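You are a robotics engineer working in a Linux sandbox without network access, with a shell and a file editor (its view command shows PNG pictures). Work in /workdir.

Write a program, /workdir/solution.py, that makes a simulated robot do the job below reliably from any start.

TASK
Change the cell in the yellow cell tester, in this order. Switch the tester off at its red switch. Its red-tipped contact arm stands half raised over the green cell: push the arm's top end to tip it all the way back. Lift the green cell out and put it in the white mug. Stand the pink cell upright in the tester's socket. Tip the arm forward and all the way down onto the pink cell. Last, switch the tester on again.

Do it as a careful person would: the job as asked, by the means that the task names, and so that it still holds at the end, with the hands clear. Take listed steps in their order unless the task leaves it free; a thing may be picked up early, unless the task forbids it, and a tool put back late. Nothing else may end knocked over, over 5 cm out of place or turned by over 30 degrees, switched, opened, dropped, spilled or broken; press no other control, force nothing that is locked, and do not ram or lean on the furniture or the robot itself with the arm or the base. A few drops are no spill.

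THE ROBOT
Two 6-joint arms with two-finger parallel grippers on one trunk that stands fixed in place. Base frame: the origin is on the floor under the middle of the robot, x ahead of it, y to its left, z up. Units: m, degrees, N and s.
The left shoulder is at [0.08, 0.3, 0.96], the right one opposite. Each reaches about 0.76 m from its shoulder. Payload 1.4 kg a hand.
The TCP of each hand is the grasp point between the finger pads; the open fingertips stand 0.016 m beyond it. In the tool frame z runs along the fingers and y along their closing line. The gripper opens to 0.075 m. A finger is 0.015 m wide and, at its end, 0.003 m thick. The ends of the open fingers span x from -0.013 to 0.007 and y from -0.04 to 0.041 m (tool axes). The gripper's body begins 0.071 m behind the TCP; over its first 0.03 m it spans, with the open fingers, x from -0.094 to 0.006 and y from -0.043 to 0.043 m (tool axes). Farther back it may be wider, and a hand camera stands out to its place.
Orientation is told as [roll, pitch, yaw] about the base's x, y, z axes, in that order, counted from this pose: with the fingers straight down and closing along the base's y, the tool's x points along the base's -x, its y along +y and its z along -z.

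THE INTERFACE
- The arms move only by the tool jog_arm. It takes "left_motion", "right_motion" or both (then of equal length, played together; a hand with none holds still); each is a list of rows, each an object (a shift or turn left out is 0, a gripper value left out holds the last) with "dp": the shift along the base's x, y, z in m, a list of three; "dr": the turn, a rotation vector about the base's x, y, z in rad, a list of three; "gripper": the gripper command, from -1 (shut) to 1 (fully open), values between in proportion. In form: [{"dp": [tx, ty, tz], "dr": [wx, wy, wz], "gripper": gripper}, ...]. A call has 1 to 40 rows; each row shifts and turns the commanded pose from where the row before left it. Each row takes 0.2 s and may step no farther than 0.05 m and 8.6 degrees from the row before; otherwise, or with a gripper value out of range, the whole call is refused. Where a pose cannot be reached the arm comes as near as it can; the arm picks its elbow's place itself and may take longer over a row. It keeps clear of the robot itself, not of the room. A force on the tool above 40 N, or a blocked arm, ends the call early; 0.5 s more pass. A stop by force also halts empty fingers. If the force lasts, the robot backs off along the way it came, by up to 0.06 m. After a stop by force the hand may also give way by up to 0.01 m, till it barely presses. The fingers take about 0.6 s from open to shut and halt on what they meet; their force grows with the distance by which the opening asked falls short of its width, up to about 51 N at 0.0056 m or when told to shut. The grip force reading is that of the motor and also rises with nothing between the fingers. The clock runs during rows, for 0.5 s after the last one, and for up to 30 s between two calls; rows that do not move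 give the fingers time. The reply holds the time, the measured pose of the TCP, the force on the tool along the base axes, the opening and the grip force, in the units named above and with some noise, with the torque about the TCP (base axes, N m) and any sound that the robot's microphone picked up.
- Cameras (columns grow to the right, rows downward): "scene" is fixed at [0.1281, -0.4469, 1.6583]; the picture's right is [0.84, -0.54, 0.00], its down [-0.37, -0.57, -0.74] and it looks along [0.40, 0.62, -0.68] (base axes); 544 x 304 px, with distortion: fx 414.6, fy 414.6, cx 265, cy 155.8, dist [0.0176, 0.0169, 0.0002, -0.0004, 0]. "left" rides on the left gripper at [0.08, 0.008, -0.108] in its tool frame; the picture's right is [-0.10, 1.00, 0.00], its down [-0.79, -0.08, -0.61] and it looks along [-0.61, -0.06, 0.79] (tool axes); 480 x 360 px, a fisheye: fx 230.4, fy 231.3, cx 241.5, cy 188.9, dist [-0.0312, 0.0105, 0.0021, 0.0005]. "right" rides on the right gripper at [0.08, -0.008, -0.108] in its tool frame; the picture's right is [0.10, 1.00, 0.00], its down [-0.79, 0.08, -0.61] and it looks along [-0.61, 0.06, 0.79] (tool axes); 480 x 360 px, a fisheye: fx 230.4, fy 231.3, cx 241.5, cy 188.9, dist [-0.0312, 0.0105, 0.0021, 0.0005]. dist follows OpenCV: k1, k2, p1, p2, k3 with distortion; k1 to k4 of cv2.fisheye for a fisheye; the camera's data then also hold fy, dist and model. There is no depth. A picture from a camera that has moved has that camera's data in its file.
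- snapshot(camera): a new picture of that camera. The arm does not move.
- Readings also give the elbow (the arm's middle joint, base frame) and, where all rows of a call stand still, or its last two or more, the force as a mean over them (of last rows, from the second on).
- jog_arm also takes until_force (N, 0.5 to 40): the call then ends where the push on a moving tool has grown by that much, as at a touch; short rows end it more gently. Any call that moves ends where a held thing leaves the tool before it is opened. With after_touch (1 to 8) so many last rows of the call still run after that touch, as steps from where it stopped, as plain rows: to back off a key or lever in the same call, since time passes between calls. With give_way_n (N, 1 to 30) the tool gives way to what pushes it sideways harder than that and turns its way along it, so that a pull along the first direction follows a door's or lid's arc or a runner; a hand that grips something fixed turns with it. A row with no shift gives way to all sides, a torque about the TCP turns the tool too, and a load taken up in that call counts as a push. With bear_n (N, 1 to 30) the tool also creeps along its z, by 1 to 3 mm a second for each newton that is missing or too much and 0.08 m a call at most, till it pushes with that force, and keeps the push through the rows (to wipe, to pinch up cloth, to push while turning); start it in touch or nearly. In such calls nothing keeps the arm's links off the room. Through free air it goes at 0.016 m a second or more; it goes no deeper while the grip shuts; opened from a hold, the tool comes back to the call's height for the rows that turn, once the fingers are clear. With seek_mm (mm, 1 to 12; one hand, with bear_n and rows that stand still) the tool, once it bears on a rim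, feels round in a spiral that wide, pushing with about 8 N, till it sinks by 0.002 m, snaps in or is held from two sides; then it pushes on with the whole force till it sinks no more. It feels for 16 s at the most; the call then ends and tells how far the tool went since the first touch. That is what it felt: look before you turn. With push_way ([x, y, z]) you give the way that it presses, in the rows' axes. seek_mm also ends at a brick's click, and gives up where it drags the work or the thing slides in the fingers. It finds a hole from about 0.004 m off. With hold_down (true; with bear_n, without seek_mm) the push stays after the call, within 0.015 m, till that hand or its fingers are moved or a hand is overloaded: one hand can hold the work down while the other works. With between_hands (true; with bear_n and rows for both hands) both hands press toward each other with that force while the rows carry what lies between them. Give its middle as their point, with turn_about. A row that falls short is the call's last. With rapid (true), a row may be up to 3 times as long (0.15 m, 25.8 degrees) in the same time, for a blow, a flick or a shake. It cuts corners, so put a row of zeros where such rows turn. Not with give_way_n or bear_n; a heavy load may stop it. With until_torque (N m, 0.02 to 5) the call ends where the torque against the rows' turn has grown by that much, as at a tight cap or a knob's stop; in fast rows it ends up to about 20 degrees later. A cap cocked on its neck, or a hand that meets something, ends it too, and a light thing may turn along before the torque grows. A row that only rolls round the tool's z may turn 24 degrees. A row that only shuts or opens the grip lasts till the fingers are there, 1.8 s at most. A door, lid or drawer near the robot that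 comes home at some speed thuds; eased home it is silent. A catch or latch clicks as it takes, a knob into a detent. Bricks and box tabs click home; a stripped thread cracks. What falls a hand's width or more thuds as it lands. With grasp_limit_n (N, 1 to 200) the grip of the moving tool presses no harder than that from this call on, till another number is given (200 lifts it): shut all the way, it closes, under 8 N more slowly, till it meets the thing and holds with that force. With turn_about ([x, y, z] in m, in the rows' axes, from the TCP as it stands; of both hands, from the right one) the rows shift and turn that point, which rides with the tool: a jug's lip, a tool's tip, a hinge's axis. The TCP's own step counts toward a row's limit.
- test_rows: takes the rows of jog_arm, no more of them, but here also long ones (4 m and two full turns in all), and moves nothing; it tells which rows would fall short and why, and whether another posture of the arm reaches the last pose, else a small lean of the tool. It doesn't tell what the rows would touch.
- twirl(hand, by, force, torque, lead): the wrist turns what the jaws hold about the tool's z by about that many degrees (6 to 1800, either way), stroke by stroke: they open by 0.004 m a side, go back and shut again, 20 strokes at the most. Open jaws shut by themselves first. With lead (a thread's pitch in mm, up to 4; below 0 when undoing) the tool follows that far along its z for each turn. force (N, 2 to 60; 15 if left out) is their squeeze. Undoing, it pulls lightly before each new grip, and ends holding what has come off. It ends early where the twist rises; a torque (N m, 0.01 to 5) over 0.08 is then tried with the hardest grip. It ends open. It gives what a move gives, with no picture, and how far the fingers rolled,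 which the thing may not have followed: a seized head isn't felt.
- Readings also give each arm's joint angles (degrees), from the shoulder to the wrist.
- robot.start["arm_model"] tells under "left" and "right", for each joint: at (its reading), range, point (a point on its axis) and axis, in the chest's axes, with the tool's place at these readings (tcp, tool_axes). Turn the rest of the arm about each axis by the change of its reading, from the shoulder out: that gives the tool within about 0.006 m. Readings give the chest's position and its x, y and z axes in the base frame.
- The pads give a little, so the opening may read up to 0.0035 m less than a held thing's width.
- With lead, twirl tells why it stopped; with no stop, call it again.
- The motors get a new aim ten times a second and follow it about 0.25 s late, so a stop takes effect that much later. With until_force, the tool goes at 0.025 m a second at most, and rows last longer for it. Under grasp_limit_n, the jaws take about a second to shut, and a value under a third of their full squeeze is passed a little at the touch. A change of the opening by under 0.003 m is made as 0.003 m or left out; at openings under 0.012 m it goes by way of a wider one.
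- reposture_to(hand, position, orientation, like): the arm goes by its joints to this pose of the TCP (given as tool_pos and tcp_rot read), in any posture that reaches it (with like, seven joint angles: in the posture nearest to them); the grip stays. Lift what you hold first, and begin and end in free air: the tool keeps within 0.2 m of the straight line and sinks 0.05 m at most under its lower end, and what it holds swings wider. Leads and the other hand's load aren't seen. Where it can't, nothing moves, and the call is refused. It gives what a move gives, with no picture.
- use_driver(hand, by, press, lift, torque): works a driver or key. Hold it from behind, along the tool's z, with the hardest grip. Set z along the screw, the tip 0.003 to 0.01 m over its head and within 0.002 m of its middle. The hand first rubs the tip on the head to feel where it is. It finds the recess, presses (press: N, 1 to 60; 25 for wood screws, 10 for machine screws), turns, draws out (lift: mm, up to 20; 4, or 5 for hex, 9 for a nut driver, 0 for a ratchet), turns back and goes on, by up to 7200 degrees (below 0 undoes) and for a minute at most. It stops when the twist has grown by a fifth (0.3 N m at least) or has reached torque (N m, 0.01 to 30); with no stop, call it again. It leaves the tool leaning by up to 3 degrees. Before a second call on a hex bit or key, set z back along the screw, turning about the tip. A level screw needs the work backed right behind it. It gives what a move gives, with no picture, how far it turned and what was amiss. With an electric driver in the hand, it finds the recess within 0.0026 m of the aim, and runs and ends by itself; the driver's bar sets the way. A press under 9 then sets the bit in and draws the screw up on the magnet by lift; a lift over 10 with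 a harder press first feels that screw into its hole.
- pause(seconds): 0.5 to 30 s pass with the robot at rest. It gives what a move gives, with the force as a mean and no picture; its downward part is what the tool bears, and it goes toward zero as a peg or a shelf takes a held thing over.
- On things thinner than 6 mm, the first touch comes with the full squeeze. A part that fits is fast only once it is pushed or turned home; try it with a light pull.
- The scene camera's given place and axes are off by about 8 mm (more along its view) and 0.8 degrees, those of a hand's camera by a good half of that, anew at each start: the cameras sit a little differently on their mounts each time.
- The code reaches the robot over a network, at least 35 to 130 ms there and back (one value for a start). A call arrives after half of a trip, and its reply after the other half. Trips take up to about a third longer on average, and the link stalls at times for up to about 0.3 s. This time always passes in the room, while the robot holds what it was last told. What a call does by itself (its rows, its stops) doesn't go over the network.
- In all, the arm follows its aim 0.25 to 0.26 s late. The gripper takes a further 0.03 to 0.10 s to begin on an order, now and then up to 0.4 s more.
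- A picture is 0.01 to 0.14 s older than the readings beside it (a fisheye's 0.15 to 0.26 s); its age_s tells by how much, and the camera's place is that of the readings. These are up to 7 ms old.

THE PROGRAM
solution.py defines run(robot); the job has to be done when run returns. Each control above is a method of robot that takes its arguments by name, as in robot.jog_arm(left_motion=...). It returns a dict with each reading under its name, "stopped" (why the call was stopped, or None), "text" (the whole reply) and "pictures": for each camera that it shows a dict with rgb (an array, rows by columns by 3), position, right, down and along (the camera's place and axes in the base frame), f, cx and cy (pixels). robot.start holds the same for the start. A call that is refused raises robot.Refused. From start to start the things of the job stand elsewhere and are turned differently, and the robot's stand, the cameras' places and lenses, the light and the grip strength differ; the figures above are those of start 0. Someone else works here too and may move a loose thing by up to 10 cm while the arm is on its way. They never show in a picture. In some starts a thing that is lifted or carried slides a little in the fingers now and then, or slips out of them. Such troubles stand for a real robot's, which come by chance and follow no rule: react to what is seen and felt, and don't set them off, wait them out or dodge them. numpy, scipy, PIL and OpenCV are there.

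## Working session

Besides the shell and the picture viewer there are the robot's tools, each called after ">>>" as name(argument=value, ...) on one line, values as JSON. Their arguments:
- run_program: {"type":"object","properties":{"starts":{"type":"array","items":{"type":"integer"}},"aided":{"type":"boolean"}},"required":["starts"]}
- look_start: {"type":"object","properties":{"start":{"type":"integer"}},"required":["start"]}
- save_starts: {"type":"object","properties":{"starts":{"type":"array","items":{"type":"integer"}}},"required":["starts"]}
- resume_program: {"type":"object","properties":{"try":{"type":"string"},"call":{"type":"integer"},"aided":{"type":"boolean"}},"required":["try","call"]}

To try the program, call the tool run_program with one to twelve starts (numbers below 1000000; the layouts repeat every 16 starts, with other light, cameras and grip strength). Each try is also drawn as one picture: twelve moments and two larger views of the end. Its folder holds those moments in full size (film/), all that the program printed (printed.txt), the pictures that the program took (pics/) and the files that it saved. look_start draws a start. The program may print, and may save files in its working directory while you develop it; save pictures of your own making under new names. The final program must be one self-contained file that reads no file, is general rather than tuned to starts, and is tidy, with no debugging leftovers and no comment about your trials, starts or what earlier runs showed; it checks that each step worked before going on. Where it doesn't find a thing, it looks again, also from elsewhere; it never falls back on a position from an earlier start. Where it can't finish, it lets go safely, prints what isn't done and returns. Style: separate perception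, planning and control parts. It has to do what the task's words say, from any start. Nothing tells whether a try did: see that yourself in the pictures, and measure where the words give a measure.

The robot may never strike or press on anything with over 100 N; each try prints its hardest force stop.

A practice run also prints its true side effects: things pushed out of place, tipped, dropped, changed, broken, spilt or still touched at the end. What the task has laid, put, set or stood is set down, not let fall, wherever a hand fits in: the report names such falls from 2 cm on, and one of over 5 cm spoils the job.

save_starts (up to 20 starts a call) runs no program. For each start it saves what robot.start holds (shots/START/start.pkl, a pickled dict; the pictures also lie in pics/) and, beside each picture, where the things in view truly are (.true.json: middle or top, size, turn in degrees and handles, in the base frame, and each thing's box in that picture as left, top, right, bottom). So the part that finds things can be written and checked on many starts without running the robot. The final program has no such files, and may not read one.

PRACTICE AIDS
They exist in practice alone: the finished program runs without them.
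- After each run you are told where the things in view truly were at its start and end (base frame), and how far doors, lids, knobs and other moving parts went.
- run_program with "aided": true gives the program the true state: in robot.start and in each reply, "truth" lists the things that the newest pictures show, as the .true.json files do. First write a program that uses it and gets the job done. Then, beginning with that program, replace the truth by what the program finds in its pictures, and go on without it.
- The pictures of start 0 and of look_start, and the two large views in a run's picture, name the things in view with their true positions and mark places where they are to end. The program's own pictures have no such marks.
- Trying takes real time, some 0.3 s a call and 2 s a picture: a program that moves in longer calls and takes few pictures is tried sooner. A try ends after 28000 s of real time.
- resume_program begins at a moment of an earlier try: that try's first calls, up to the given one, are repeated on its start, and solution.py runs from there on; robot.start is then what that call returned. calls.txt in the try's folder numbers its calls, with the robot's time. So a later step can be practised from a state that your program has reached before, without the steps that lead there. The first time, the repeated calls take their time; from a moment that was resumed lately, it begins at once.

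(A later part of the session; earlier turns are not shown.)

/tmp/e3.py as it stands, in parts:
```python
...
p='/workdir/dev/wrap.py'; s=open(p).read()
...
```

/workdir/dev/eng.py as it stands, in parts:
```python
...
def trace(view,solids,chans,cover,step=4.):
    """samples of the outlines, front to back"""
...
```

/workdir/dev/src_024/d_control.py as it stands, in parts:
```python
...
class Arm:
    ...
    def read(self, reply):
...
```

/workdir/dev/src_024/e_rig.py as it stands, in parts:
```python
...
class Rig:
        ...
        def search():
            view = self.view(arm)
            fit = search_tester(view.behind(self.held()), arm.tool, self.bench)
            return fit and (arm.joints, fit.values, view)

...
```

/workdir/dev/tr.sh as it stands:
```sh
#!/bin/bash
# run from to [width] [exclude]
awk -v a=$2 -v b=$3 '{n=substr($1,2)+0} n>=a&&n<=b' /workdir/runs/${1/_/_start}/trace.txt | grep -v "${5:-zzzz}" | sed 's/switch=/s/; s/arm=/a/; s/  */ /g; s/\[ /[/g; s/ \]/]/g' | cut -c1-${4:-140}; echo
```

```bash
cd /workdir && dev/tr.sh 024_44036 0 36 130 "find \|search\|survey"; python3 - <<'E'
import glob,re
import numpy as np
# gaps after free moves, and calibration jumps, over all recent runs
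for f in sorted(glob.glob('runs/01[17]*/trace.txt')+glob.glob('runs/024*/trace.txt')):
    G=[];J=[];foot=None;mugfoot=None;sock=None
    L=open(f).read().split('\n')
    for i,l in enumerate(L):
        m=re.search(r'^\[(\d+)\] travel (\w) .*gap \[([^\]]*)\]',l)
        if m: G.append(np.array(m.group(3).split(),float))
        m=re.search(r'^\[(\d+)\] look (\w) \d+ [\d.]+ \[([^\]]*)\]',l)
        if m: J.append(np.array(m.group(3).split(),float))
    c=[(re.search(r'cell (\w+) \[([^\]]*)\]',l)) for l in L]; c=[(m.group(1),np.array(m.group(2).split(),float)) for m in c if m]
    g=[p for n,p in c if n=='green']; p=[p for n,p in c if n=='pink']
    G=np.array(G);J=np.array(J)
    print(f.split('/')[1],'gap z',G[:,2].min(),G[:,2].max(),'xy',np.abs(G[:,:2]).max(),'jump z',J[:,2].min(),J[:,2].max(),'xy',np.abs(J[:,:2]).max(),'| lifted',g[0][2],'over mug',round(g[1][2]-96,1),'over socket',round(p[1][2]-74,1) if len(p)>1 else None)
E
```

```text
[2] mount True [0.2 -2.5 3.4]
[4] mount True [-1.8 2. 0.2]
[5] grip l 0 0.0
[6] grip r 0 0.0007
[8] measure contact 46.5
[8] ===== switch the tester off
[8] grip l 0 0.0
[9] travel l [-117.5 56.6 131.2] h-15 p45 gap [-2. 1.4 1.1] 0.4 F[3.4 -1.3 1.5]
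[10] look l 238 0.94 [-1. -0.4 -8.2] 0.7 | 
[11] slide l [-69.7 43.7 81.7] h-15 p45 gap [-1. -0.4 -1.1] 0.6 F[-0.3 0.3 1.4]
[12] look l 268 0.88 [0.4 0.2 0.4] 0.1 | 
[13] SOUND heard click
[13] slide l [-87.4 43.7 64.1] h-15 p45 gap [-1.1 -0.8 -1.7] 0.7 F[5.1 -2.5 0.2]
[14] press 1 gap [-1.7 0.1 -2.3] 0.7 F[3.8 -2.5 0.9] along 2.8
[15] slide l [-113.2 51.8 101.3] h-15 p46 gap [1.5 0.2 1.8] 0.3 F[5. -2.1 0.3]
[16] look l 234 0.94 [-0.3 -0.1 -0.2] 0.1 | 
[17] look r 136 0.89 [0.5 0.4 -0.5] 0.2 | 
[17] measure lever 25.6
[17] lit False
[17] lit False
[18] travel l [-191.7 281.3 218.8] h-22 p38 gap [1. 0.3 -0.2] 0.6 F[2.3 -1.2 1.6]
[18] grip l 0 0.0
[18] grip r 0 0.0007
[20] measure contact 45.9
[20] ===== tip the contact arm back
[20] grip r 0 0.0007
[21] travel r [-95.8 -16.8 172.5] h12 p75 gap [-0.6 0.8 3.5] 0.8 F[-0.1 0.2 2.6]
[22] look r 204 0.99 [-13.8 4.6 6.5] 3.8 | 
[22] measure contact 44.8
[23] slide r [-30.5 -2.9 153.1] h12 p75 gap [-0. 0.4 0.8] 0.4 F[-5.2 -2.9 -1.3]
[24] look r 266 0.98 [0.1 -1.2 0.5] 0.4 | 
[26] slide r [28.2 -2.9 182.1] h12 p75 gap [0.3 -1.2 -1.] 0.2 F[-6.3 -2.5 -1.6]
[27] press 1 gap [0.7 -0.8 -0.5] 0.3 F[-8.8 -3. -1.6] along 0.8
[28] slide r [-19.9 -11.2 195.3] h12 p75 gap [-1.6 0.4 5.1] 0.4 F[6.2 3.1 -0.1]
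[29] look r 123 0.88 [0.6 0.3 -0.9] 0.3 | 
[30] look l 132 0.87 [-0.5 0.4 -0.1] 0.4 | 
[30] measure contact 100.0
[31] travel r [-206.5 -214.7 244.7] h22 p44 gap [0.7 -0.8 1.5] 0.5 F[3.5 0.8 0.9]
[31] grip l 0 0.0
[31] grip r 0 0.0007
[33] measure contact 99.6
[33] ===== put the green cell in the mug
[34] grip r 0.046 0.0459
[35] travel r [-60.4 -5.5 139.] h5 p60 gap [-2.9 -0.6 -1.2] 0.3 F[-2.2 -1.7 0.5]
[36] look r 297 0.95 [-9.3 7.7 4.2] 4.1 | 

011_start20012 gap z -2.4 4.5 xy 2.1 jump z -5.0 3.3 xy 9.9 | lifted 91.3 over mug 22.3 over socket 26.1
011_start21013 gap z -6.9 4.3 xy 2.6 jump z -9.9 9.9 xy 9.1 | lifted 96.2 over mug 26.0 over socket 19.1
011_start22014 gap z -4.1 3.1 xy 3.0 jump z -5.4 2.0 xy 4.3 | lifted 96.1 over mug 25.4 over socket 19.5
011_start23015 gap z -5.2 5.3 xy 2.8 jump z -5.9 4.6 xy 9.3 | lifted 91.0 over mug 24.7 over socket 22.9
011_start24016 gap z -4.2 3.9 xy 2.1 jump z -3.2 4.0 xy 3.7 | lifted 99.9 over mug 23.4 over socket 21.2
011_start25017 gap z -7.7 8.4 xy 2.7 jump z -4.0 1.4 xy 2.7 | lifted 98.8 over mug 21.6 over socket 13.9
011_start26018 gap z -5.0 5.7 xy 3.1 jump z -3.8 3.2 xy 4.2 | lifted 93.7 over mug 25.3 over socket 21.1
011_start27019 gap z -5.9 7.3 xy 2.3 jump z -5.8 8.8 xy 6.3 | lifted 94.8 over mug 24.1 over socket 13.5
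011_start28020 gap z -6.5 5.1 xy 2.7 jump z -6.9 6.6 xy 15.0 | lifted 89.8 over mug 23.9 over socket 18.8
011_start29021 gap z -5.3 5.0 xy 1.9 jump z -5.4 4.0 xy 4.0 | lifted 91.0 over mug 23.9 over socket 27.3
011_start3002 gap z -3.7 6.5 xy 2.1 jump z -13.3 4.8 xy 4.1 | lifted 99.3 over mug 23.6 over socket 21.2
011_start4003 gap z -3.1 6.6 xy 2.1 jump z -5.9 4.5 xy 4.9 | lifted 91.7 over mug 20.7 over socket 18.5
017_start30022 gap z -4.8 3.8 xy 2.8 jump z -7.6 1.3 xy 3.9 | lifted 93.2 over mug 23.2 over socket 21.5
017_start31023 gap z -3.4 5.0 xy 2.1 jump z -2.5 1.3 xy 6.7 | lifted 91.4 over mug 21.4 over socket 21.6
017_start32024 gap z -8.7 6.3 xy 3.2 jump z -10.1 2.0 xy 5.3 | lifted 90.7 over mug 25.1 over socket 26.3
017_start33025 gap z -5.2 6.8 xy 2.1 jump z -5.0 2.1 xy 5.1 | lifted 89.5 over mug 24.0 over socket 19.2
017_start34026 gap z -5.9 6.6 xy 2.1 jump z -14.0 2.8 xy 7.2 | lifted 89.5 over mug 25.2 over socket 15.7
017_start35027 gap z -4.9 5.3 xy 3.3 jump z -6.6 1.2 xy 6.2 | lifted 92.2 over mug 21.8 over socket 20.5
017_start36028 gap z -5.1 5.4 xy 3.4 jump z -4.9 1.5 xy 4.1 | lifted 98.8 over mug 23.7 over socket 20.5
017_start37029 gap z -4.5 4.6 xy 3.3 jump z -11.5 1.5 xy 12.1 | lifted 90.4 over mug 18.6 over socket 26.4
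017_start38030 gap z -6.3 4.9 xy 2.4 jump z -4.3 1.8 xy 4.3 | lifted 92.5 over mug 23.6 over socket 19.2
017_start39031 gap z -4.1 7.1 xy 2.5 jump z -4.7 1.6 xy 8.0 | lifted 95.4 over mug 20.9 over socket 24.1
017_start40032 gap z -2.9 5.6 xy 2.2 jump z -7.0 1.6 xy 5.8 | lifted 89.3 over mug 21.1 over socket None
017_start41033 gap z -7.1 5.5 xy 3.7 jump z -4.5 2.3 xy 3.7 | lifted 91.8 over mug 20.3 over socket 23.7
024_start10 gap z -5.0 8.7 xy 2.2 jump z -14.2 2.8 xy 7.8 | lifted 97.0 over mug 24.9 over socket 18.3
024_start40032 gap z -3.6 3.8 xy 3.3 jump z -4.0 2.2 xy 3.3 | lifted 91.3 over mug 21.9 over socket 21.2
024_start42034 gap z -2.7 4.2 xy 2.4 jump z -5.9 2.1 xy 4.8 | lifted 97.5 over mug 24.4 over socket 20.9
024_start43035 gap z -3.1 6.8 xy 2.9 jump z -10.3 2.2 xy 7.3 | lifted 91.8 over mug 22.1 over socket 13.9
024_start44036 gap z -8.2 18.0 xy 7.4 jump z -10.9 6.5 xy 13.8 | lifted 98.7 over mug -3.6 over socket 20.3
024_start45037 gap z -4.6 6.7 xy 2.0 jump z -5.5 1.3 xy 4.1 | lifted 80.8 over mug 23.9 over socket 15.6
024_start46038 gap z -3.0 6.7 xy 3.2 jump z -7.2 1.6 xy 4.0 | lifted 93.8 over mug 22.0 over socket 23.3
024_start47039 gap z -5.9 9.4 xy 2.9 jump z -3.3 1.3 xy 6.8 | lifted 97.2 over mug 22.5 over socket 12.7
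024_start48040 gap z -4.6 3.5 xy 2.8 jump z -9.5 2.5 xy 5.5 | lifted 96.4 over mug 23.4 over socket 26.2
024_start49041 gap z -7.4 10.0 xy 3.4 jump z -5.9 2.5 xy 5.0 | lifted 90.9 over mug 20.1 over socket 28.2
024_start50042 gap z -9.9 6.4 xy 1.5 jump z -14.6 6.1 xy 7.7 | lifted 96.5 over mug 23.8 over socket 15.9
024_start51043 gap z -8.1 4.4 xy 3.3 jump z -5.2 2.0 xy 6.0 | lifted 91.3 over mug 24.8 over socket 27.0
```

```bash
cd /workdir && ls && ls src dev && wc -l src/*.py && cat src/f_task.py
```

```text
dev
main.py
my
pics
runs
shots
solution.py
src
start0
dev:
__pycache__
ba0.py
base.py
build.py
cam.py
dry.py
ed.py
eng.py
exp1.py
exp2.py
exp3.py
fmodel.py
kin.py
main_old.py
mont.py
off.py
pv.py
solution_009_final.py
src_009
src_011
src_013
src_017
src_022
src_024
summ.py
t1.py
t10.py
t11.py
t12.py
t13.py
t14.py
t15.py
t16.py
t17.py
t18.py
t19.py
t2.py
t20.py
t21.py
t22.py
t23.py
t24.py
t25.py
t26.py
t27.py
t28.py
t29.py
t3.py
t30.py
t31.py
t32.py
t33.py
t34.py
t35.py
t4.py
t40.py
t41.py
t42.py
t43.py
t44.py
t5.py
t6.py
t7.py
t8.py
t9.py
tmodel.py
tr.sh
trouble.py
wrap.py

src:
a_model.py
b_perception.py
c_planning.py
d_control.py
e_rig.py
f_task.py
  204 src/a_model.py
  478 src/b_perception.py
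  242 src/c_planning.py
  153 src/d_control.py
  236 src/e_rig.py
  427 src/f_task.py
 1740 total

# ------------------------------------------------------------------------------------- the job

GRASP_DEPTH = {"green": 0.011, "pink": 0.019}  # as deep as the mug and the socket allow
SLID = 0.006  # a cell that has slid down in the fingers by more is better taken anew
SOCKET_CLEAR = SOCKET_TOP + 0.025
LEVELLING = turn(-Y * np.radians(10))  # a hand high over the mug has to be held more level
TRIES = 5


def push(rig, name, upward, radius, pitch, force, roll=0):
    """Push the lever or the contact arm to one end with the shut fingertips; gives the arm."""
    part = HINGES[name]

    def plan(rotation):
        return stroke(part, getattr(rig.bench, name), upward, radius, rotation, name == "lever")

    def poses_for(_, rotation):
        poses = plan(rotation)[0]
        return [withdrawn(poses[0], STANDOFF), poses[0], poses[-1]]

    arm, rotation = rig.choose(part.pivot, pitch, 0, poses_for, [name],
                               straight=0.5, swing=10, roll=roll)
    arm.grip(0)
    rig.travel(arm, poses_for(arm, rotation)[0])
    view = rig.look(arm, at_tester=True)
    if name == "contact":
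        expected = rig.bench.contact
        rig.measure(name, [view])
        if abs(rig.bench.contact - expected) > 20:
            raise Setback("the contact arm does not stand as it seemed to")
    (ready, *poses), way = plan(rotation)
    arm.slide([ready])
    rig.align(arm, lambda _: ready, within(2.5, 2.5, 4))
    arm.slide(poses, CREEP, free=False)
    arm.press(shifted(poses[-1], way * MM), way, force)
    setattr(rig.bench, name, part.high if upward else part.low)
    off = shifted(arm.tool, -0.006 * way)
    arm.slide([off, withdrawn(off, RETREAT)])
    return arm


def views_of(rig, arm, target):
    """Ever more views of a part of the tester, starting with the hands where they are."""
    other = rig.other(arm)
    yield [rig.look(arm), rig.look(other)]
    rig.park(arm)
    views = [rig.watch(other, target)]
    yield views
    rig.park(other)
    yield views + [rig.watch(arm, target)]


def check_contact(rig, arm, low, high):
    for views in views_of(rig, arm, CONTACT.pivot):
        angle = rig.measure("contact", views)
        if angle is not None and low <= angle <= high:
            return
    raise Setback("the contact arm has not gone far enough")


def check_display(rig, arm, lit):
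    for views in views_of(rig, arm, LEVER.pivot):
        rig.measure("lever", views)
        if {display_is_lit(view) for view in views} - {None} == {lit}:
            return
    raise Setback(f"the display is not {'lit' if lit else 'dark'}")


def measure_load(arm, views):
    """See how the cell sits in the hand."""
    load = fit_held(views, arm.holds, arm.tool, arm.load)
    if load is None:
        raise Setback(f"the {arm.holds} cell is not seen in the hand")
    arm.load = load


def close_on(rig, arm, colour, grasp, lift):
    """Shut the fingers, which stand at grasp, on a cell and lift it."""
    rig.handled.add(colour)
    arm.grip(0, force=FIRM)
    arm.holds, arm.load = colour, inverse(grasp) @ rig.bench.things.pop(colour)
    arm.check_hold()
    lifted = shifted(arm.tool, lift * Z)
    arm.slide([lifted], CREEP)
    arm.settle(lifted, within(8, 5, 5))


def touch_down(arm, goal, across, force):
    """Lower the hand onto a goal, having made sure of its place just above it."""
    above = shifted(goal, 0.015 * Z)
    arm.slide([above])
    arm.settle(above, within(across, 5, 2))
    arm.slide([goal], CREEP, free=False)
    arm.press(goal, -Z, force)


def let_go_at(rig, arm, goal):
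    """Lower the hand to the goal at which its cell rests on the bench, and leave the cell there."""
    touch_down(arm, shifted(goal, -0.003 * Z), 5, 2)
    rig.bench.things[arm.holds] = goal @ arm.load
    arm.release(GRASP_OPENING)
    arm.slide([shifted(arm.tool, HOVER * Z)])


def take_standing(rig, arm, colour, rotation, lift):
    """Grasp a standing cell by its top, lift it and see that it is held well."""
    def grasp():
        return over_standing(rig.place_of(colour), GRASP_DEPTH[colour], rotation)

    def grasp_in(view):
        rig.refind(colour, view)
        return grasp()

    arm.grip(GRASP_OPENING)
    rig.travel(arm, withdrawn(grasp(), STANDOFF))
    seated = is_seated(rig.place_of(colour))
    arm.slide([grasp_in(rig.look(arm, at_tester=seated))])
    close_on(rig, arm, colour, rig.align(arm, grasp_in, within(1.5, 2, 2)), lift)
    measure_load(arm, [rig.look(arm)])
    if not seated and CELL_LENGTH - inverse(arm.load)[2, 3] < GRASP_DEPTH[colour] - SLID:
        below = (arm.tool @ arm.load)[:3, 3] * [1, 1, 0]
        let_go_at(rig, arm, resting(arm.load, arm.tool[:3, :3], below))
        raise Setback(f"the {colour} cell has slid in the fingers")


def take_lying(rig, colour, arms, grasps):
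    """Lift a lying cell with the best of some (cost, grasp for a foot) pairs; gives the arm."""
    foot, rating = rig.place_of(colour), rig.rate_from_above(colour)
    arm, grasp_for = best_of([(cost, (arm, grasp)) for arm in arms for cost, grasp in grasps],
                             lambda option: rating(option[0], option[1](foot)))
    rig.park(rig.other(arm))
    arm.grip(GRASP_OPENING)
    rig.travel(arm, shifted(grasp_for(foot), HOVER * Z))
    rig.refind(colour, rig.look(arm))
    grasp = grasp_for(rig.place_of(colour))
    touch_down(arm, shifted(grasp, -0.003 * Z), 3, 2)
    close_on(rig, arm, colour, grasp, HOVER)
    return arm


def put_down(rig, arm, rate_foot=lambda foot: 2):
    """Set the held cell down, standing or lying as it is held, on the best of the bare spots."""
    rating, upright = rig.rate_from_above(arm.holds), not is_lying(arm.tool @ arm.load)
    options = [(np.linalg.norm(spot - arm.tool[:3, 3]) + abs(heading) / 500,
                resting(arm.load, headed(arm.tool[:3, :3], heading), spot, upright))
               for spot in rig.bare for heading in range(-120, 121, 10)]

    def rate_both(tool):
        value = rating(arm, tool)
        return value and min(value, rate_foot(tool @ arm.load))

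    goal = best_of(options, rate_both)
    rig.travel(arm, shifted(goal, HOVER * Z))
    rig.look(arm)
    let_go_at(rig, arm, goal)


def lift_fallen(rig, colour, arms):
    """Take a fallen cell by its middle, lay it where an arm gets at its top, and take that."""
    def by_middle(end, pitch):
        return lambda foot: over_lying(foot @ end, CELL_LENGTH / 2, pitch)

    def by_top(foot):
        return over_lying(foot, GRASP_DEPTH[colour], -30)

    arm = take_lying(rig, colour, rig.arms, [
        (pitch / 50, by_middle(end, pitch))
        for pitch in (10, 20, 30, 40) for end in (np.eye(4), END_FOR_END)])
    arm.load = polarised(rig.look(arm), colour, arm.tool, arm.load)
    rating = rig.rate_from_above(colour)
    put_down(rig, arm, lambda foot: max(rating(taker, by_top(foot)) for taker in arms))
    return take_lying(rig, colour, arms, [(0, by_top)])


def get_hold_of(rig, colour, arms, lift_standing):
    """The arm that holds a cell by its top; it is picked up first, if need be."""
    arm = rig.holder(colour)
    if arm and is_lying(arm.tool @ arm.load):
        put_down(rig, arm)
    if not rig.holder(colour):
        if not is_lying(rig.place_of(colour)):
            return lift_standing(rig)
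        arm = lift_fallen(rig, colour, arms)
    measure_load(arm, [rig.look(arm)])
    return arm


def lift_green(rig):
    arm, foot = rig.arm_for("mug"), rig.place_of("green")

    def poses_for(_, rotation):
        grasp = over_standing(foot, GRASP_DEPTH["green"], rotation)
        return [withdrawn(grasp, STANDOFF), grasp, shifted(grasp, 0.045 * Z)]

    _, rotation = rig.choose(foot[:3, 3], 50, GRASP_OPENING, poses_for, ["green"], arms=[arm])
    take_standing(rig, arm, "green", rotation, 0.045)
    return arm


def put_in_mug(rig, arm):
    opening = 2 * CELL_RADIUS + 0.0035
    cloud, mug = arm.cloud(opening), rig.place_of("mug")

    def lowest(rotation):
        return lowest_in_mug(rig.place_of("mug"), rotation, arm.cloud(opening))

    def above(rotation, gap):
        rotation = rotation @ LEVELLING
        cell = carry(arm.load, CELL) @ rotation.T
        return frame((rig.place_of("mug")[:3, 3] - cell.mean(0)) * [1, 1, 0]
                     + Z * (MUG_HEIGHT + gap - cell[:, 2].min()), rotation)

    def above_in(view):
        measure_load(arm, [view])
        rig.refind("mug", view)
        return above(rotation, 0.012)

    obstacles = rig.obstacles(arm, but=["mug"])
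    options = [(cost + 80 * carry(lowest_in_mug(mug, r, cloud) @ arm.load, CELL)[:, 2].min(), r)
               for cost, r in stances(arm.linkage.heading_to(mug[:3, 3]), 40, 20)]
    rotation = best_of(options, lambda r: rate(arm.linkage, [lowest(r), above(r, 0.025)], cloud,
                                               obstacles, 0.006))
    rig.travel(arm, shifted(above(rotation, 0.025), -0.03 * X))
    arm.slide([above_in(rig.look(arm))])
    rig.align(arm, above_in, within(3, 6, 3))
    goal = lowest(rotation)
    touch_down(arm, goal, 1.2, 2)
    arm.release(opening)
    arm.slide([shifted(arm.tool, 0.02 * Z), frame(goal[:3, 3] + 0.06 * Z, rotation @ LEVELLING)])


def lift_pink(rig):
    foot = rig.place_of("pink")

    def poses_for(arm, rotation):
        grasp = over_standing(foot, GRASP_DEPTH["pink"], rotation)
        heading = arm.linkage.heading_to(SEATED[:3, 3])
        seated = over_standing(SEATED, GRASP_DEPTH["pink"], headed(rotation, heading))
        return [withdrawn(grasp, STANDOFF), grasp, seated, shifted(seated, 0.05 * Z)]

    arm, rotation = rig.choose(foot[:3, 3], 55, GRASP_OPENING, poses_for, ["pink", "collar"],
                               swing=60)
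    take_standing(rig, arm, "pink", rotation, 0.03)
    return arm


def foot_height(arm):
    return (arm.tool @ arm.load)[2, 3]


def enter_socket(rig, arm, held_at):
    """Centre the cell over the socket under both cameras and lower it; tells if it went in."""
    def hover_in(view):
        measure_load(arm, [view, rig.look(rig.other(arm))])
        return held_at(SOCKET_TOP + 0.005)

    arm.slide([shifted(hover_in(rig.look(arm, at_tester=True)), 0.004 * Z)], CREEP)
    rig.align(arm, hover_in, within(0.8, 2.5, 2), arm.load[:3, 3])
    arm.slide([held_at(SOCKET_FLOOR)], CREEP, free=False)
    if foot_height(arm) < SOCKET_TOP - 0.007:
        return True
    arm.slide([held_at(SOCKET_TOP + 0.015)], CREEP, free=False)
    return False


def axes_at_socket(rig, arm):
    """The tool axes with which the arm best brings its cell into the socket."""
    obstacles, cloud = rig.obstacles(arm, but=["collar", "case"]), arm.cloud(GRASP_OPENING)
    heading = arm.linkage.heading_to(SEATED[:3, 3])

    def rating(rotation):
        poses = [resting(arm.load, rotation, height * Z) for height in (SOCKET_FLOOR, SOCKET_CLEAR)]
        return rate(arm.linkage, poses, cloud, obstacles)

    try:
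        return best_of([(abs(h) / 15, aim(heading + h, 55)) for h in range(-30, 31, 10)], rating)
    except Setback:
        put_down(rig, arm)  # it has slid too far in the fingers, and has to be taken anew
        raise


def seat_pink(rig, arm):
    rotation = axes_at_socket(rig, arm)

    def held_at(height):
        return resting(arm.load, rotation, height * Z)

    rig.travel(arm, held_at(SOCKET_CLEAR))
    rig.watch(rig.other(arm), SOCKET_TOP * Z, 0.28)
    if not any(enter_socket(rig, arm, held_at) for _ in range(3)):
        raise Setback("the pink cell does not go into the socket")
    arm.press(held_at(SOCKET_FLOOR - 0.001), -Z, 3)
    rig.look(arm)
    if foot_height(arm) > SOCKET_FLOOR + 0.008:
        raise Setback("the pink cell does not reach the socket's floor")
    arm.release(GRASP_OPENING)
    rig.bench.things["pink"] = SEATED
    arm.slide([withdrawn(arm.tool, RETREAT)])
    rig.refind("pink", rig.look(arm))


def draw_contact_forward(rig):
    """Pinch the contact arm lightly near its end and lead it forward along its arc."""
    def arc(rotation):
        return [frame(CONTACT.point(angle, 0.056) - 0.005 * rotation[:, 2], rotation)
                for angle in np.linspace(rig.bench.contact, 42, 8)]

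    def poses_for(_, rotation):
        poses = arc(rotation)
        return [withdrawn(poses[0], STANDOFF), poses[0], poses[-1]]

    opening = 0.036
    arm, rotation = rig.choose(CONTACT.pivot, 70, opening, poses_for, ["contact"],
                               straight=1, swing=0)
    poses = arc(rotation)
    arm.grip(opening)
    rig.travel(arm, withdrawn(poses[0], STANDOFF))
    rig.look(arm, at_tester=True)
    arm.slide(poses[:1])
    rig.align(arm, lambda _: poses[0], within(2, 3, 3))
    arm.grip(0, force=LIGHT)
    arm.slide(poses[1:], CREEP, free=False)
    arm.slide([arm.tool], free=False)
    arm.grip(opening)
    reach = carry(arm.tool, 0.005 * Z) - CONTACT.pivot
    rig.bench.contact = np.degrees(np.arctan2(reach[2], -reach[0]))
    arm.slide([withdrawn(arm.tool, RETREAT)])
    check_contact(rig, arm, CONTACT_DOWN, 65)


def switch_off(rig):
    rig.bench.lever = LEVER_ON
    arm = push(rig, "lever", upward=False, radius=0.018, pitch=45, force=8)
    check_display(rig, arm, lit=False)


def tip_contact_back(rig):
    arm = push(rig, "contact", upward=True, radius=0.056, pitch=75, force=3)
    check_contact(rig, arm, CONTACT_BACK - 3, CONTACT_BACK)


def move_green(rig):
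    arm = rig.arm_for("mug")
    if rig.holder("green") or "green" in rig.bench.things:
        put_in_mug(rig, get_hold_of(rig, "green", [arm], lift_green))
    mug = rig.place_of("mug")
    rig.park(rig.other(arm))
    if not mug_holds(rig.look_down(arm, carry(mug, 0.03 * Z), 0.21), mug, "greenish"):
        raise Setback("the green cell is not seen in the mug")
    rig.stowed.add("green")


def move_pink(rig):
    if rig.holder("pink") or not is_seated(rig.place_of("pink")):
        seat_pink(rig, get_hold_of(rig, "pink", rig.arms, lift_pink))


def lower_contact(rig):
    if rig.bench.contact > 65:
        draw_contact_forward(rig)
    arm = push(rig, "contact", upward=False, radius=0.05, pitch=65, force=4)
    check_contact(rig, arm, CONTACT_DOWN, CONTACT_DOWN + 2.5)


def switch_on(rig):
    rig.bench.lever = LEVER_OFF
    arm = push(rig, "lever", upward=True, radius=0.018, pitch=55, force=8, roll=-90)
    check_display(rig, arm, lit=True)


def check_result(rig):
    """With the hands clear, see that the work still holds."""
    arm = rig.arms[0]
    rig.refind("pink", rig.look(arm))
    check_contact(rig, arm, CONTACT_DOWN, CONTACT_DOWN + 4)
    check_display(rig, arm, lit=True)


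STEPS = [("switch the tester off", switch_off),
         ("tip the contact arm back", tip_contact_back),
         ("put the green cell in the mug", move_green),
         ("stand the pink cell in the socket", move_pink),
         ("lower the contact arm onto the pink cell", lower_contact),
         ("switch the tester on", switch_on),
         ("make sure that it all holds", check_result)]


def attempt(rig, step):
    """Look over the bench, do a step and take the hands away; after a setback, start it afresh."""
    for tries_left in reversed(range(TRIES)):
        try:
            rig.retreat()
            rig.survey()
            step(rig)
            for arm in rig.arms:
                rig.park(arm)
            return
        except Setback:
            if not tries_left:
                raise


def wind_up(rig):
    """Set down what a hand still holds, and take the hands away."""
    def empty_hands(rig):
        for arm in rig.arms:
            if arm.holds:
                put_down(rig, arm)

    with suppress(Setback, rig.robot.Refused):
        if any(arm.holds for arm in rig.arms):
            attempt(rig, empty_hands)
    with suppress(Setback, rig.robot.Refused):
        rig.retreat()


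def run(robot):
    rig, to_do = Rig(robot), list(STEPS)
    try:
        rig.set_up()
        while to_do:
            attempt(rig, to_do[0][1])
            to_do.pop(0)
    except (Setback, robot.Refused) as reason:
        wind_up(rig)
        print(f"Stopped, as {reason}. Not done: " + "; ".join(name for name, _ in to_do))
```

```bash
cd /workdir && cat src/d_control.py src/e_rig.py
```

```text
# ------------------------------------------------------------------------------------- control

FAST, SLOW, CREEP = 0.2, 0.08, 0.035  # m/s
LIGHT, MODERATE, FIRM = 5, 25, 200  # limits of the grip in N; the last is no limit
FRICTION = np.radians([0.38, 0.8, 0.5, 0.45, 0.4, 0.4])  # how far a joint trails its aim, at first
BACKLASH = np.radians([0.14, 0.02, 0.02, 0.02, 0.02, 0.02])  # how far it trails its motor
SLIP = np.radians([0.4, 0.15, 0.15, 0.15, 0.15, 0.15])  # how unsure a small step of a joint is
REVERSAL = np.radians(0.08)
STILL = {"dp": [0, 0, 0]}


def within(across, height, angle):
    """A tolerance for a pose, from millimetres and degrees."""
    return np.r_[MM * np.array([across, across, height]), np.radians([angle] * 3)]


class Arm:
    """Drives one soft arm: each joint is led by as much as it has been found to trail."""

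    def __init__(self, robot, side):
        self.robot, self.side = robot, side
        self.linkage = Linkage(robot.start, side)
        self.mount = None
        self.holds, self.load = None, None  # a held cell's colour, and its foot in the tool frame
        self.lead = np.array([-FRICTION, FRICTION])
        self.joints = self.linkage.rest
        self.read(robot.start)
        self.aim, self.command = self.motors, self.linkage.reading(self.motors)

    @property
    def tool(self):
        return self.linkage.tool(self.joints)

    def cloud(self, opening=None):
        return hand_cloud(self.opening if opening is None else opening, self.mount, self.load)

    def read(self, reply):
        def value(name):
            return np.array(reply[f"{self.side}_{name}"])

        rotation = Rotation.from_euler("xyz", value("tcp_rot"), degrees=True).as_matrix()
        reading = frame(value("tool_pos"), rotation @ FINGERS_DOWN)
        rough = np.radians(value("joint angles"))[self.linkage.used]
        fine = self.linkage.solve(self.linkage.base @ reading @ self.linkage.wrist, rough)
        self.motors = rough if fine is None else fine
        self.joints = np.clip(self.joints, self.motors - BACKLASH, self.motors + BACKLASH)
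        self.opening = float(value("opening"))
        self.force = self.linkage.base[:3, :3] @ value("wrist_force")

    def jog(self, rows, **options):
        for first in range(0, len(rows), 40):
            reply = self.robot.jog_arm(**{f"{self.side}_motion": rows[first:first + 40]}, **options)
            self.read(reply)
            stop = reply["stopped"] or next((key for key in reply if "out of reach" in key), None)
            if stop:
                self.aim, self.command = self.motors, self.linkage.reading(self.motors)
            self.check_hold()
            if stop:
                raise Setback(f"the {self.side} arm was stopped ({stop})")

    def check_hold(self):
        if self.holds and not 1.4 * CELL_RADIUS < self.opening < 2.3 * CELL_RADIUS:
            lost, self.holds, self.load = self.holds, None, None
            raise Setback(f"the {lost} cell is not in the hand")

    def send(self, aims):
        rows = []
        for self.aim in aims:
            pose = self.linkage.reading(self.aim)
            gap, self.command = pose_gap(pose, self.command), pose
            count = int(max(np.linalg.norm(gap[:3]) / 0.045, np.linalg.norm(gap[3:]) / 0.14)) + 1
            rows += [{"dp": (gap[:3] / count).tolist(), "dr": (gap[3:] / count).tolist()}] * count
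        self.jog(rows + [STILL])

    def grip(self, opening, force=MODERATE):
        if abs(opening - self.opening) > 0.0015:
            wait = [STILL] * (6 if force == LIGHT else 1)
            self.jog([{"gripper": 2 * opening / WIDE_OPEN - 1}] + wait, grasp_limit_n=force)

    def release(self, opening):
        self.holds = self.load = None
        self.grip(opening)

    def follow(self, path, speed, free=True):
        """Go through joint positions. Where the way is free, learn from where the joints end."""
        path = np.array([self.joints, *path])
        length = np.r_[0, np.cumsum(np.linalg.norm(np.diff(path, axis=0) * LEVERAGE, axis=1))]
        time = np.linspace(0, 1, int(1.5 * length[-1] / (0.2 * speed)) + 2)
        places = length[-1] * time ** 2 * (3 - 2 * time)
        steps = np.array([np.interp(places, length, joint) for joint in path.T]).T
        way, turning, aims = np.zeros(6), self.joints, []
        for before, after in zip(steps, steps[1:]):
            way = np.clip(way + (after - before) / REVERSAL, -1, 1)
            turning = np.where((after - before) * (before - turning) < 0, before, turning)
            aims.append(after + ((1 - way) * self.lead[0] + (1 + way) * self.lead[1]) / 2)
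        self.joints = turning  # a joint takes up its backlash from where it last turns back
        self.send(aims)
        if free:
            short = np.clip(path[-1] - self.joints, -0.02, 0.02)
            self.lead += 0.6 * short * np.clip([0.6 - 0.4 * way, 0.6 + 0.4 * way], 0, 1)

    def joints_for(self, goal, near=None):
        joints = self.linkage.solve(goal, self.joints if near is None else near)
        if joints is None:
            raise Setback(f"a pose is out of the {self.side} arm's reach")
        return joints

    def slide(self, poses, speed=SLOW, free=True):
        """Move the tool through poses along straight lines."""
        path, start = [self.joints], self.tool
        for goal in poses:
            gap = pose_gap(goal, start)
            for part in np.linspace(0, 1, int(np.linalg.norm(gap[:3]) / 0.012) + 2)[1:, None] * gap:
                pose = frame(start[:3, 3] + part[:3], turn(part[3:]) @ start[:3, :3])
                path.append(self.joints_for(pose, path[-1]))
            start = goal
        self.follow(path[1:], speed, free)

    def settle(self, goal, tolerance, point=np.zeros(3)):
        """Bring a point of the tool within tolerance, each time by the joints that promise most."""
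        lead = self.lead.copy()  # what small steps teach does not hold for long ones
        for _ in range(7):
            tool, jacobian = self.linkage.forward(self.joints, point)
            gap = pose_gap(goal @ frame(point), tool @ frame(point)) / tolerance
            if np.abs(gap).max() < 1:
                break
            options = []
            for chosen in list(itertools.product((0, 1), repeat=6))[1:]:
                effect = jacobian / tolerance[:, None] * chosen
                step = np.linalg.solve(effect.T @ effect + 100 * np.eye(6), effect.T @ gap)
                miss = np.sum((gap - effect @ step) ** 2) + np.sum((effect * SLIP) ** 2)
                options.append((miss, step))
            self.follow([self.joints + min(options, key=lambda option: option[0])[1]], CREEP)
        self.lead = lead

    def press(self, goal, way, most):
        """Push along way till the tool is at the goal, stalls there or bears most newtons more."""
        target, force, before = self.joints_for(goal), self.force, np.inf
        for _ in range(8):
            gap = pose_gap(goal, self.tool)[:3]
            short = gap @ way
            stalled = before - 0.0003 < short < 0.004
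            if short < 0.0015 or stalled or (force - self.force) @ way > most:
                return
            before = short
            self.send([self.aim + (target - self.joints) * min(0.8, 0.005 / np.linalg.norm(gap))])

    def rise(self):
        """Get out from among things, upward as far as the arm reaches."""
        for shift in (0.07 * Z, 0.04 * Z - 0.02 * X, -0.03 * X):
            if self.linkage.slack(shifted(self.tool, shift)) > 0:
                return self.slide([shifted(self.tool, shift)], free=False)

# ---------------------------------------------------------------------- eyes and arms together

# Place, heading and pitch of the left hand in the base frame; those of the right are mirrored.
RAISING = [((0.39, 0.3, 0.98), 0, 5), ((0.42, 0.3, 1.06), 0, 30)]
LOOKOUTS = [((0.44, 0.25, 1.08), -20, 38), ((0.37, 0.3, 1.07), 10, 26),
            ((0.38, 0.14, 1.07), -10, 26), ((0.52, 0.3, 1.12), -30, 48)]


class Rig:
    """Both arms, and what their cameras have found on the bench."""

    def __init__(self, robot):
        self.robot = robot
        self.arms = [Arm(robot, "left"), Arm(robot, "right")]
        self.bench = Bench(things={"green": SEATED})
        self.lookouts = {}  # for each arm the joints of some high places; the first is its home
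        self.handled = set()  # the cells that a hand has closed on, and which may have fallen
        self.stowed = set()  # those that lie in the mug
        self.bare = []  # spots where a cell can be put down

    def other(self, arm):
        return self.arms[arm is self.arms[0]]

    def holder(self, colour):
        return next((arm for arm in self.arms if arm.holds == colour), None)

    def held(self):
        return [Part(carry(arm.tool @ arm.load, CELL)) for arm in self.arms if arm.holds]

    def snapshot(self, arm):
        return View(self.robot.snapshot(camera=arm.side)["pictures"][arm.side])

    def view(self, arm):
        """A new view as from where the arm is believed to be, with the hands masked."""
        view = self.snapshot(arm)
        view.pose = arm.tool @ arm.mount
        return view.behind([part for a in self.arms for part in hand_parts(a.tool, a.opening)])

    def look(self, arm, at_tester=False):
        """Take a view. Where it shows the tester, the arm's calibration is corrected by it."""
        view = self.view(arm)
        camera = view.pose[:2, 3]
        in_front = [Part(carry(foot, SOLIDS[name])) for name, foot in self.bench.things.items()
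                    if np.linalg.norm(foot[:2, 3] - camera) < np.linalg.norm(camera) - 0.03]
        fit = track_tester(view.behind(self.held() + in_front), arm.tool, self.bench)
        jump = np.inf
        if fit:
            jump = np.linalg.norm(pose_gap(fit.values, arm.tool)[:3])
            arm.linkage.calibrate(arm.joints, fit.values)
            view.pose = arm.tool @ arm.mount
        if jump > 0.03 and (fit or at_tester):
            raise Setback("the tester is not where it was")
        return view

    def from_lookouts(self, arm, search):
        """Try a search from one lookout after another till it finds something, then go home."""
        found = search()
        for joints in self.lookouts[arm][1:]:
            if not found:
                arm.follow([joints], FAST)
                found = search()
        if not self.is_home(arm):
            arm.follow(self.lookouts[arm][:1], FAST)
        return found

    def set_up(self):
        """Raise the hands, and find where their cameras truly sit."""
        for arm, mirror in zip(self.arms, (1, -1)):
            views = [View(self.robot.start["pictures"][arm.side])]
            arm.mount = told = inverse(arm.tool) @ views[0].pose

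            def mounted():
                views.append(self.snapshot(arm))
                arm.mount, sure = fit_mount(views, told)
                return sure

            path = [arm.joints_for(frame((x, mirror * y, z), aim(mirror * heading, pitch)))
                    for (x, y, z), heading, pitch in RAISING + LOOKOUTS]
            self.lookouts[arm] = path[len(RAISING):]
            arm.follow(path[:len(RAISING) + 1], FAST)
            if not self.from_lookouts(arm, mounted):
                raise Setback(f"the {arm.side} camera does not see its fingers")

    def find_tester(self, arm):
        """Look round for the tester; gives the joints, true tool pose and view that show it."""
        def search():
            view = self.view(arm)
            fit = search_tester(view.behind(self.held()), arm.tool, self.bench)
            return fit and (arm.joints, fit.values, view)

        found = self.from_lookouts(arm, search)
        if not found:
            raise Setback(f"the {arm.side} camera does not find the tester")
        return found

    def survey(self):
        """From the hands' homes, find the tester and then the things that stand round it."""
        for arm in self.arms:
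            if not arm.holds:
                arm.grip(0)  # shut fingers hide less
        joints, tools, views = zip(*[self.find_tester(arm) for arm in self.arms])
        readings = [arm.linkage.reading(j) for arm, j in zip(self.arms, joints)]
        read, true = ((a - b)[:3, 3] * [1, 1, 0] for a, b in (readings, tools))
        for arm, j, tool, view in zip(self.arms, joints, tools, views):
            arm.linkage.base = frame(rotation=turn_onto(read, true))
            arm.linkage.calibrate(j, tool)
            view.pose = tool @ arm.mount
        self.measure("contact", views)
        self.bare = bare_spots(views)
        missing = {name for name in SOLIDS if name not in self.stowed and not self.holder(name)}

        def all_found(views):
            for name in sorted(missing):
                fit = find_thing([v.behind(self.held()) for v in views], name, name in self.handled)
                if fit:
                    self.bench.things[name] = fit.values
                    if fit.share > 0.8 and fit.agreeing > 17:  # else it is worth another look
                        missing.remove(name)
            return missing <= {"blue"}

        found = all_found(views)
        for arm in self.arms if "pink" in missing else self.arms[::-1]:
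            found = found or self.from_lookouts(arm, lambda: all_found([self.look(arm)]))

    def place_of(self, name):
        if name not in self.bench.things:
            raise Setback(f"the {called(name)} is not found")
        return self.bench.things[name]

    def arm_for(self, name):
        spot = self.place_of(name)[:3, 3]
        return min(self.arms, key=lambda arm: abs(arm.linkage.heading_to(spot)))

    def refind(self, name, view):
        """See from close by that a thing is still at its place, and note that more exactly."""
        foot = self.bench.things.pop(name)
        if not is_seated(foot):
            find = find_lying if is_lying(foot) else find_upright
            fit = find(view.behind(self.held()), name, foot)
            foot = fit and fit.values
        elif socket_holds(view, name) is False:
            foot = None
        if foot is None:
            raise Setback(f"the {called(name)} is not where it was")
        self.bench.things[name] = foot

    def measure(self, name, views):
        """The angle of the tester's lever or contact arm, or None if the views do not show it."""
        angle = find_angle(views, HINGES[name])
        if angle is not None:
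            setattr(self.bench, name, angle)
        return angle

    def obstacles(self, arm=None, but=()):
        """What is in a hand's way; with no arm given, the other hand is left out."""
        hands = [] if arm is None else [carry(self.other(arm).tool, self.other(arm).cloud())]
        return Obstacles(self.bench, hands, but)

    def rate_from_above(self, colour):
        """A function that rates how well an arm can come straight down to a cell on the bench."""
        obstacles = self.obstacles(but=[colour, "bench"])
        clouds = {arm: hand_cloud(GRASP_OPENING, arm.mount) for arm in self.arms}

        def rating(arm, tool):
            if carry(tool, clouds[arm])[:, 2].min() < 0:
                return 0
            return rate(arm.linkage, [tool, shifted(tool, HOVER * Z)], clouds[arm], obstacles)

        return rating

    def travel(self, arm, goal, speed=FAST):
        arm.follow(plan_route(arm.linkage, arm.joints, arm.joints_for(goal), arm.cloud(),
                              self.obstacles(arm)), speed)

    def park(self, arm):
        if not self.is_home(arm):
            self.travel(arm, arm.linkage.tool(self.lookouts[arm][0]))

    def is_home(self, arm):
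        return np.abs(arm.joints - self.lookouts[arm][0]).max() < 0.06

    def retreat(self):
        """Take both hands out of the work and home, wherever they have been left."""
        for arm in self.lookouts:
            if not self.is_home(arm):
                if arm.holds is None and 0.004 < arm.opening < 0.03:
                    arm.grip(arm.opening + 0.006)
                arm.rise()
                self.park(arm)

    def align(self, arm, goal_in, tolerance, point=np.zeros(3)):
        """Look and correct in turns, till a view shows the hand at the goal that it gives."""
        for _ in range(4):
            goal = goal_in(self.look(arm))
            gap = pose_gap(goal @ frame(point), arm.tool @ frame(point))
            if np.abs(gap / tolerance).max() < 1:
                break
            arm.settle(goal, 0.7 * tolerance, point)
        return goal

    def look_from(self, arm, options):
        """Go to the best of some (cost, tool pose) pairs, and look."""
        obstacles, cloud = self.obstacles(arm), arm.cloud()
        goal = best_of(options, lambda tool: rate(arm.linkage, [tool], cloud, obstacles, 0.03))
        self.travel(arm, goal)
        return self.look(arm)

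    def watch(self, arm, target, reach=0.26):
        """Look at a part of the tester from the arm's own side."""
        return self.look_from(arm, [
            (cost + extra * 4, lookout(target, rotation, arm.mount, reach + extra))
            for extra in (0, 0.04, 0.08)
            for cost, rotation in stances(1.5 * arm.linkage.heading_to(target), 45)])

    def look_down(self, arm, target, reach):
        """Look at a target as steeply as can be, which is with the camera turned to the side."""
        return self.look_from(arm, [
            (cost, lookout(target, rotation, arm.mount, reach, 0.75 * -np.sign(rotation[2, 1])))
            for roll in (90, -90)
            for cost, rotation in stances(arm.linkage.heading_to(target), 38, 20, roll=roll)])

    def choose(self, target, pitch, opening, poses_for, but, straight=0.0, swing=30, roll=0,
               arms=None):
        """The arm and the tool axes that suit a move best; the other arm is sent home.

        straight tells how far the heading should be the tester's own rather than the arm's."""
        obstacles = self.obstacles(but=but)
        clouds = {arm: arm.cloud(opening) for arm in self.arms}
        options = [(cost, (arm, rotation)) for arm in arms or self.arms for cost, rotation in
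                   stances(arm.linkage.heading_to(target) * (1 - straight), pitch, swing,
                           abs(arm.linkage.heading_to(target)) / 150, roll)]
        arm, rotation = best_of(options, lambda option: rate(
            option[0].linkage, poses_for(*option), clouds[option[0]], obstacles))
        self.park(self.other(arm))
        return arm, rotation
```

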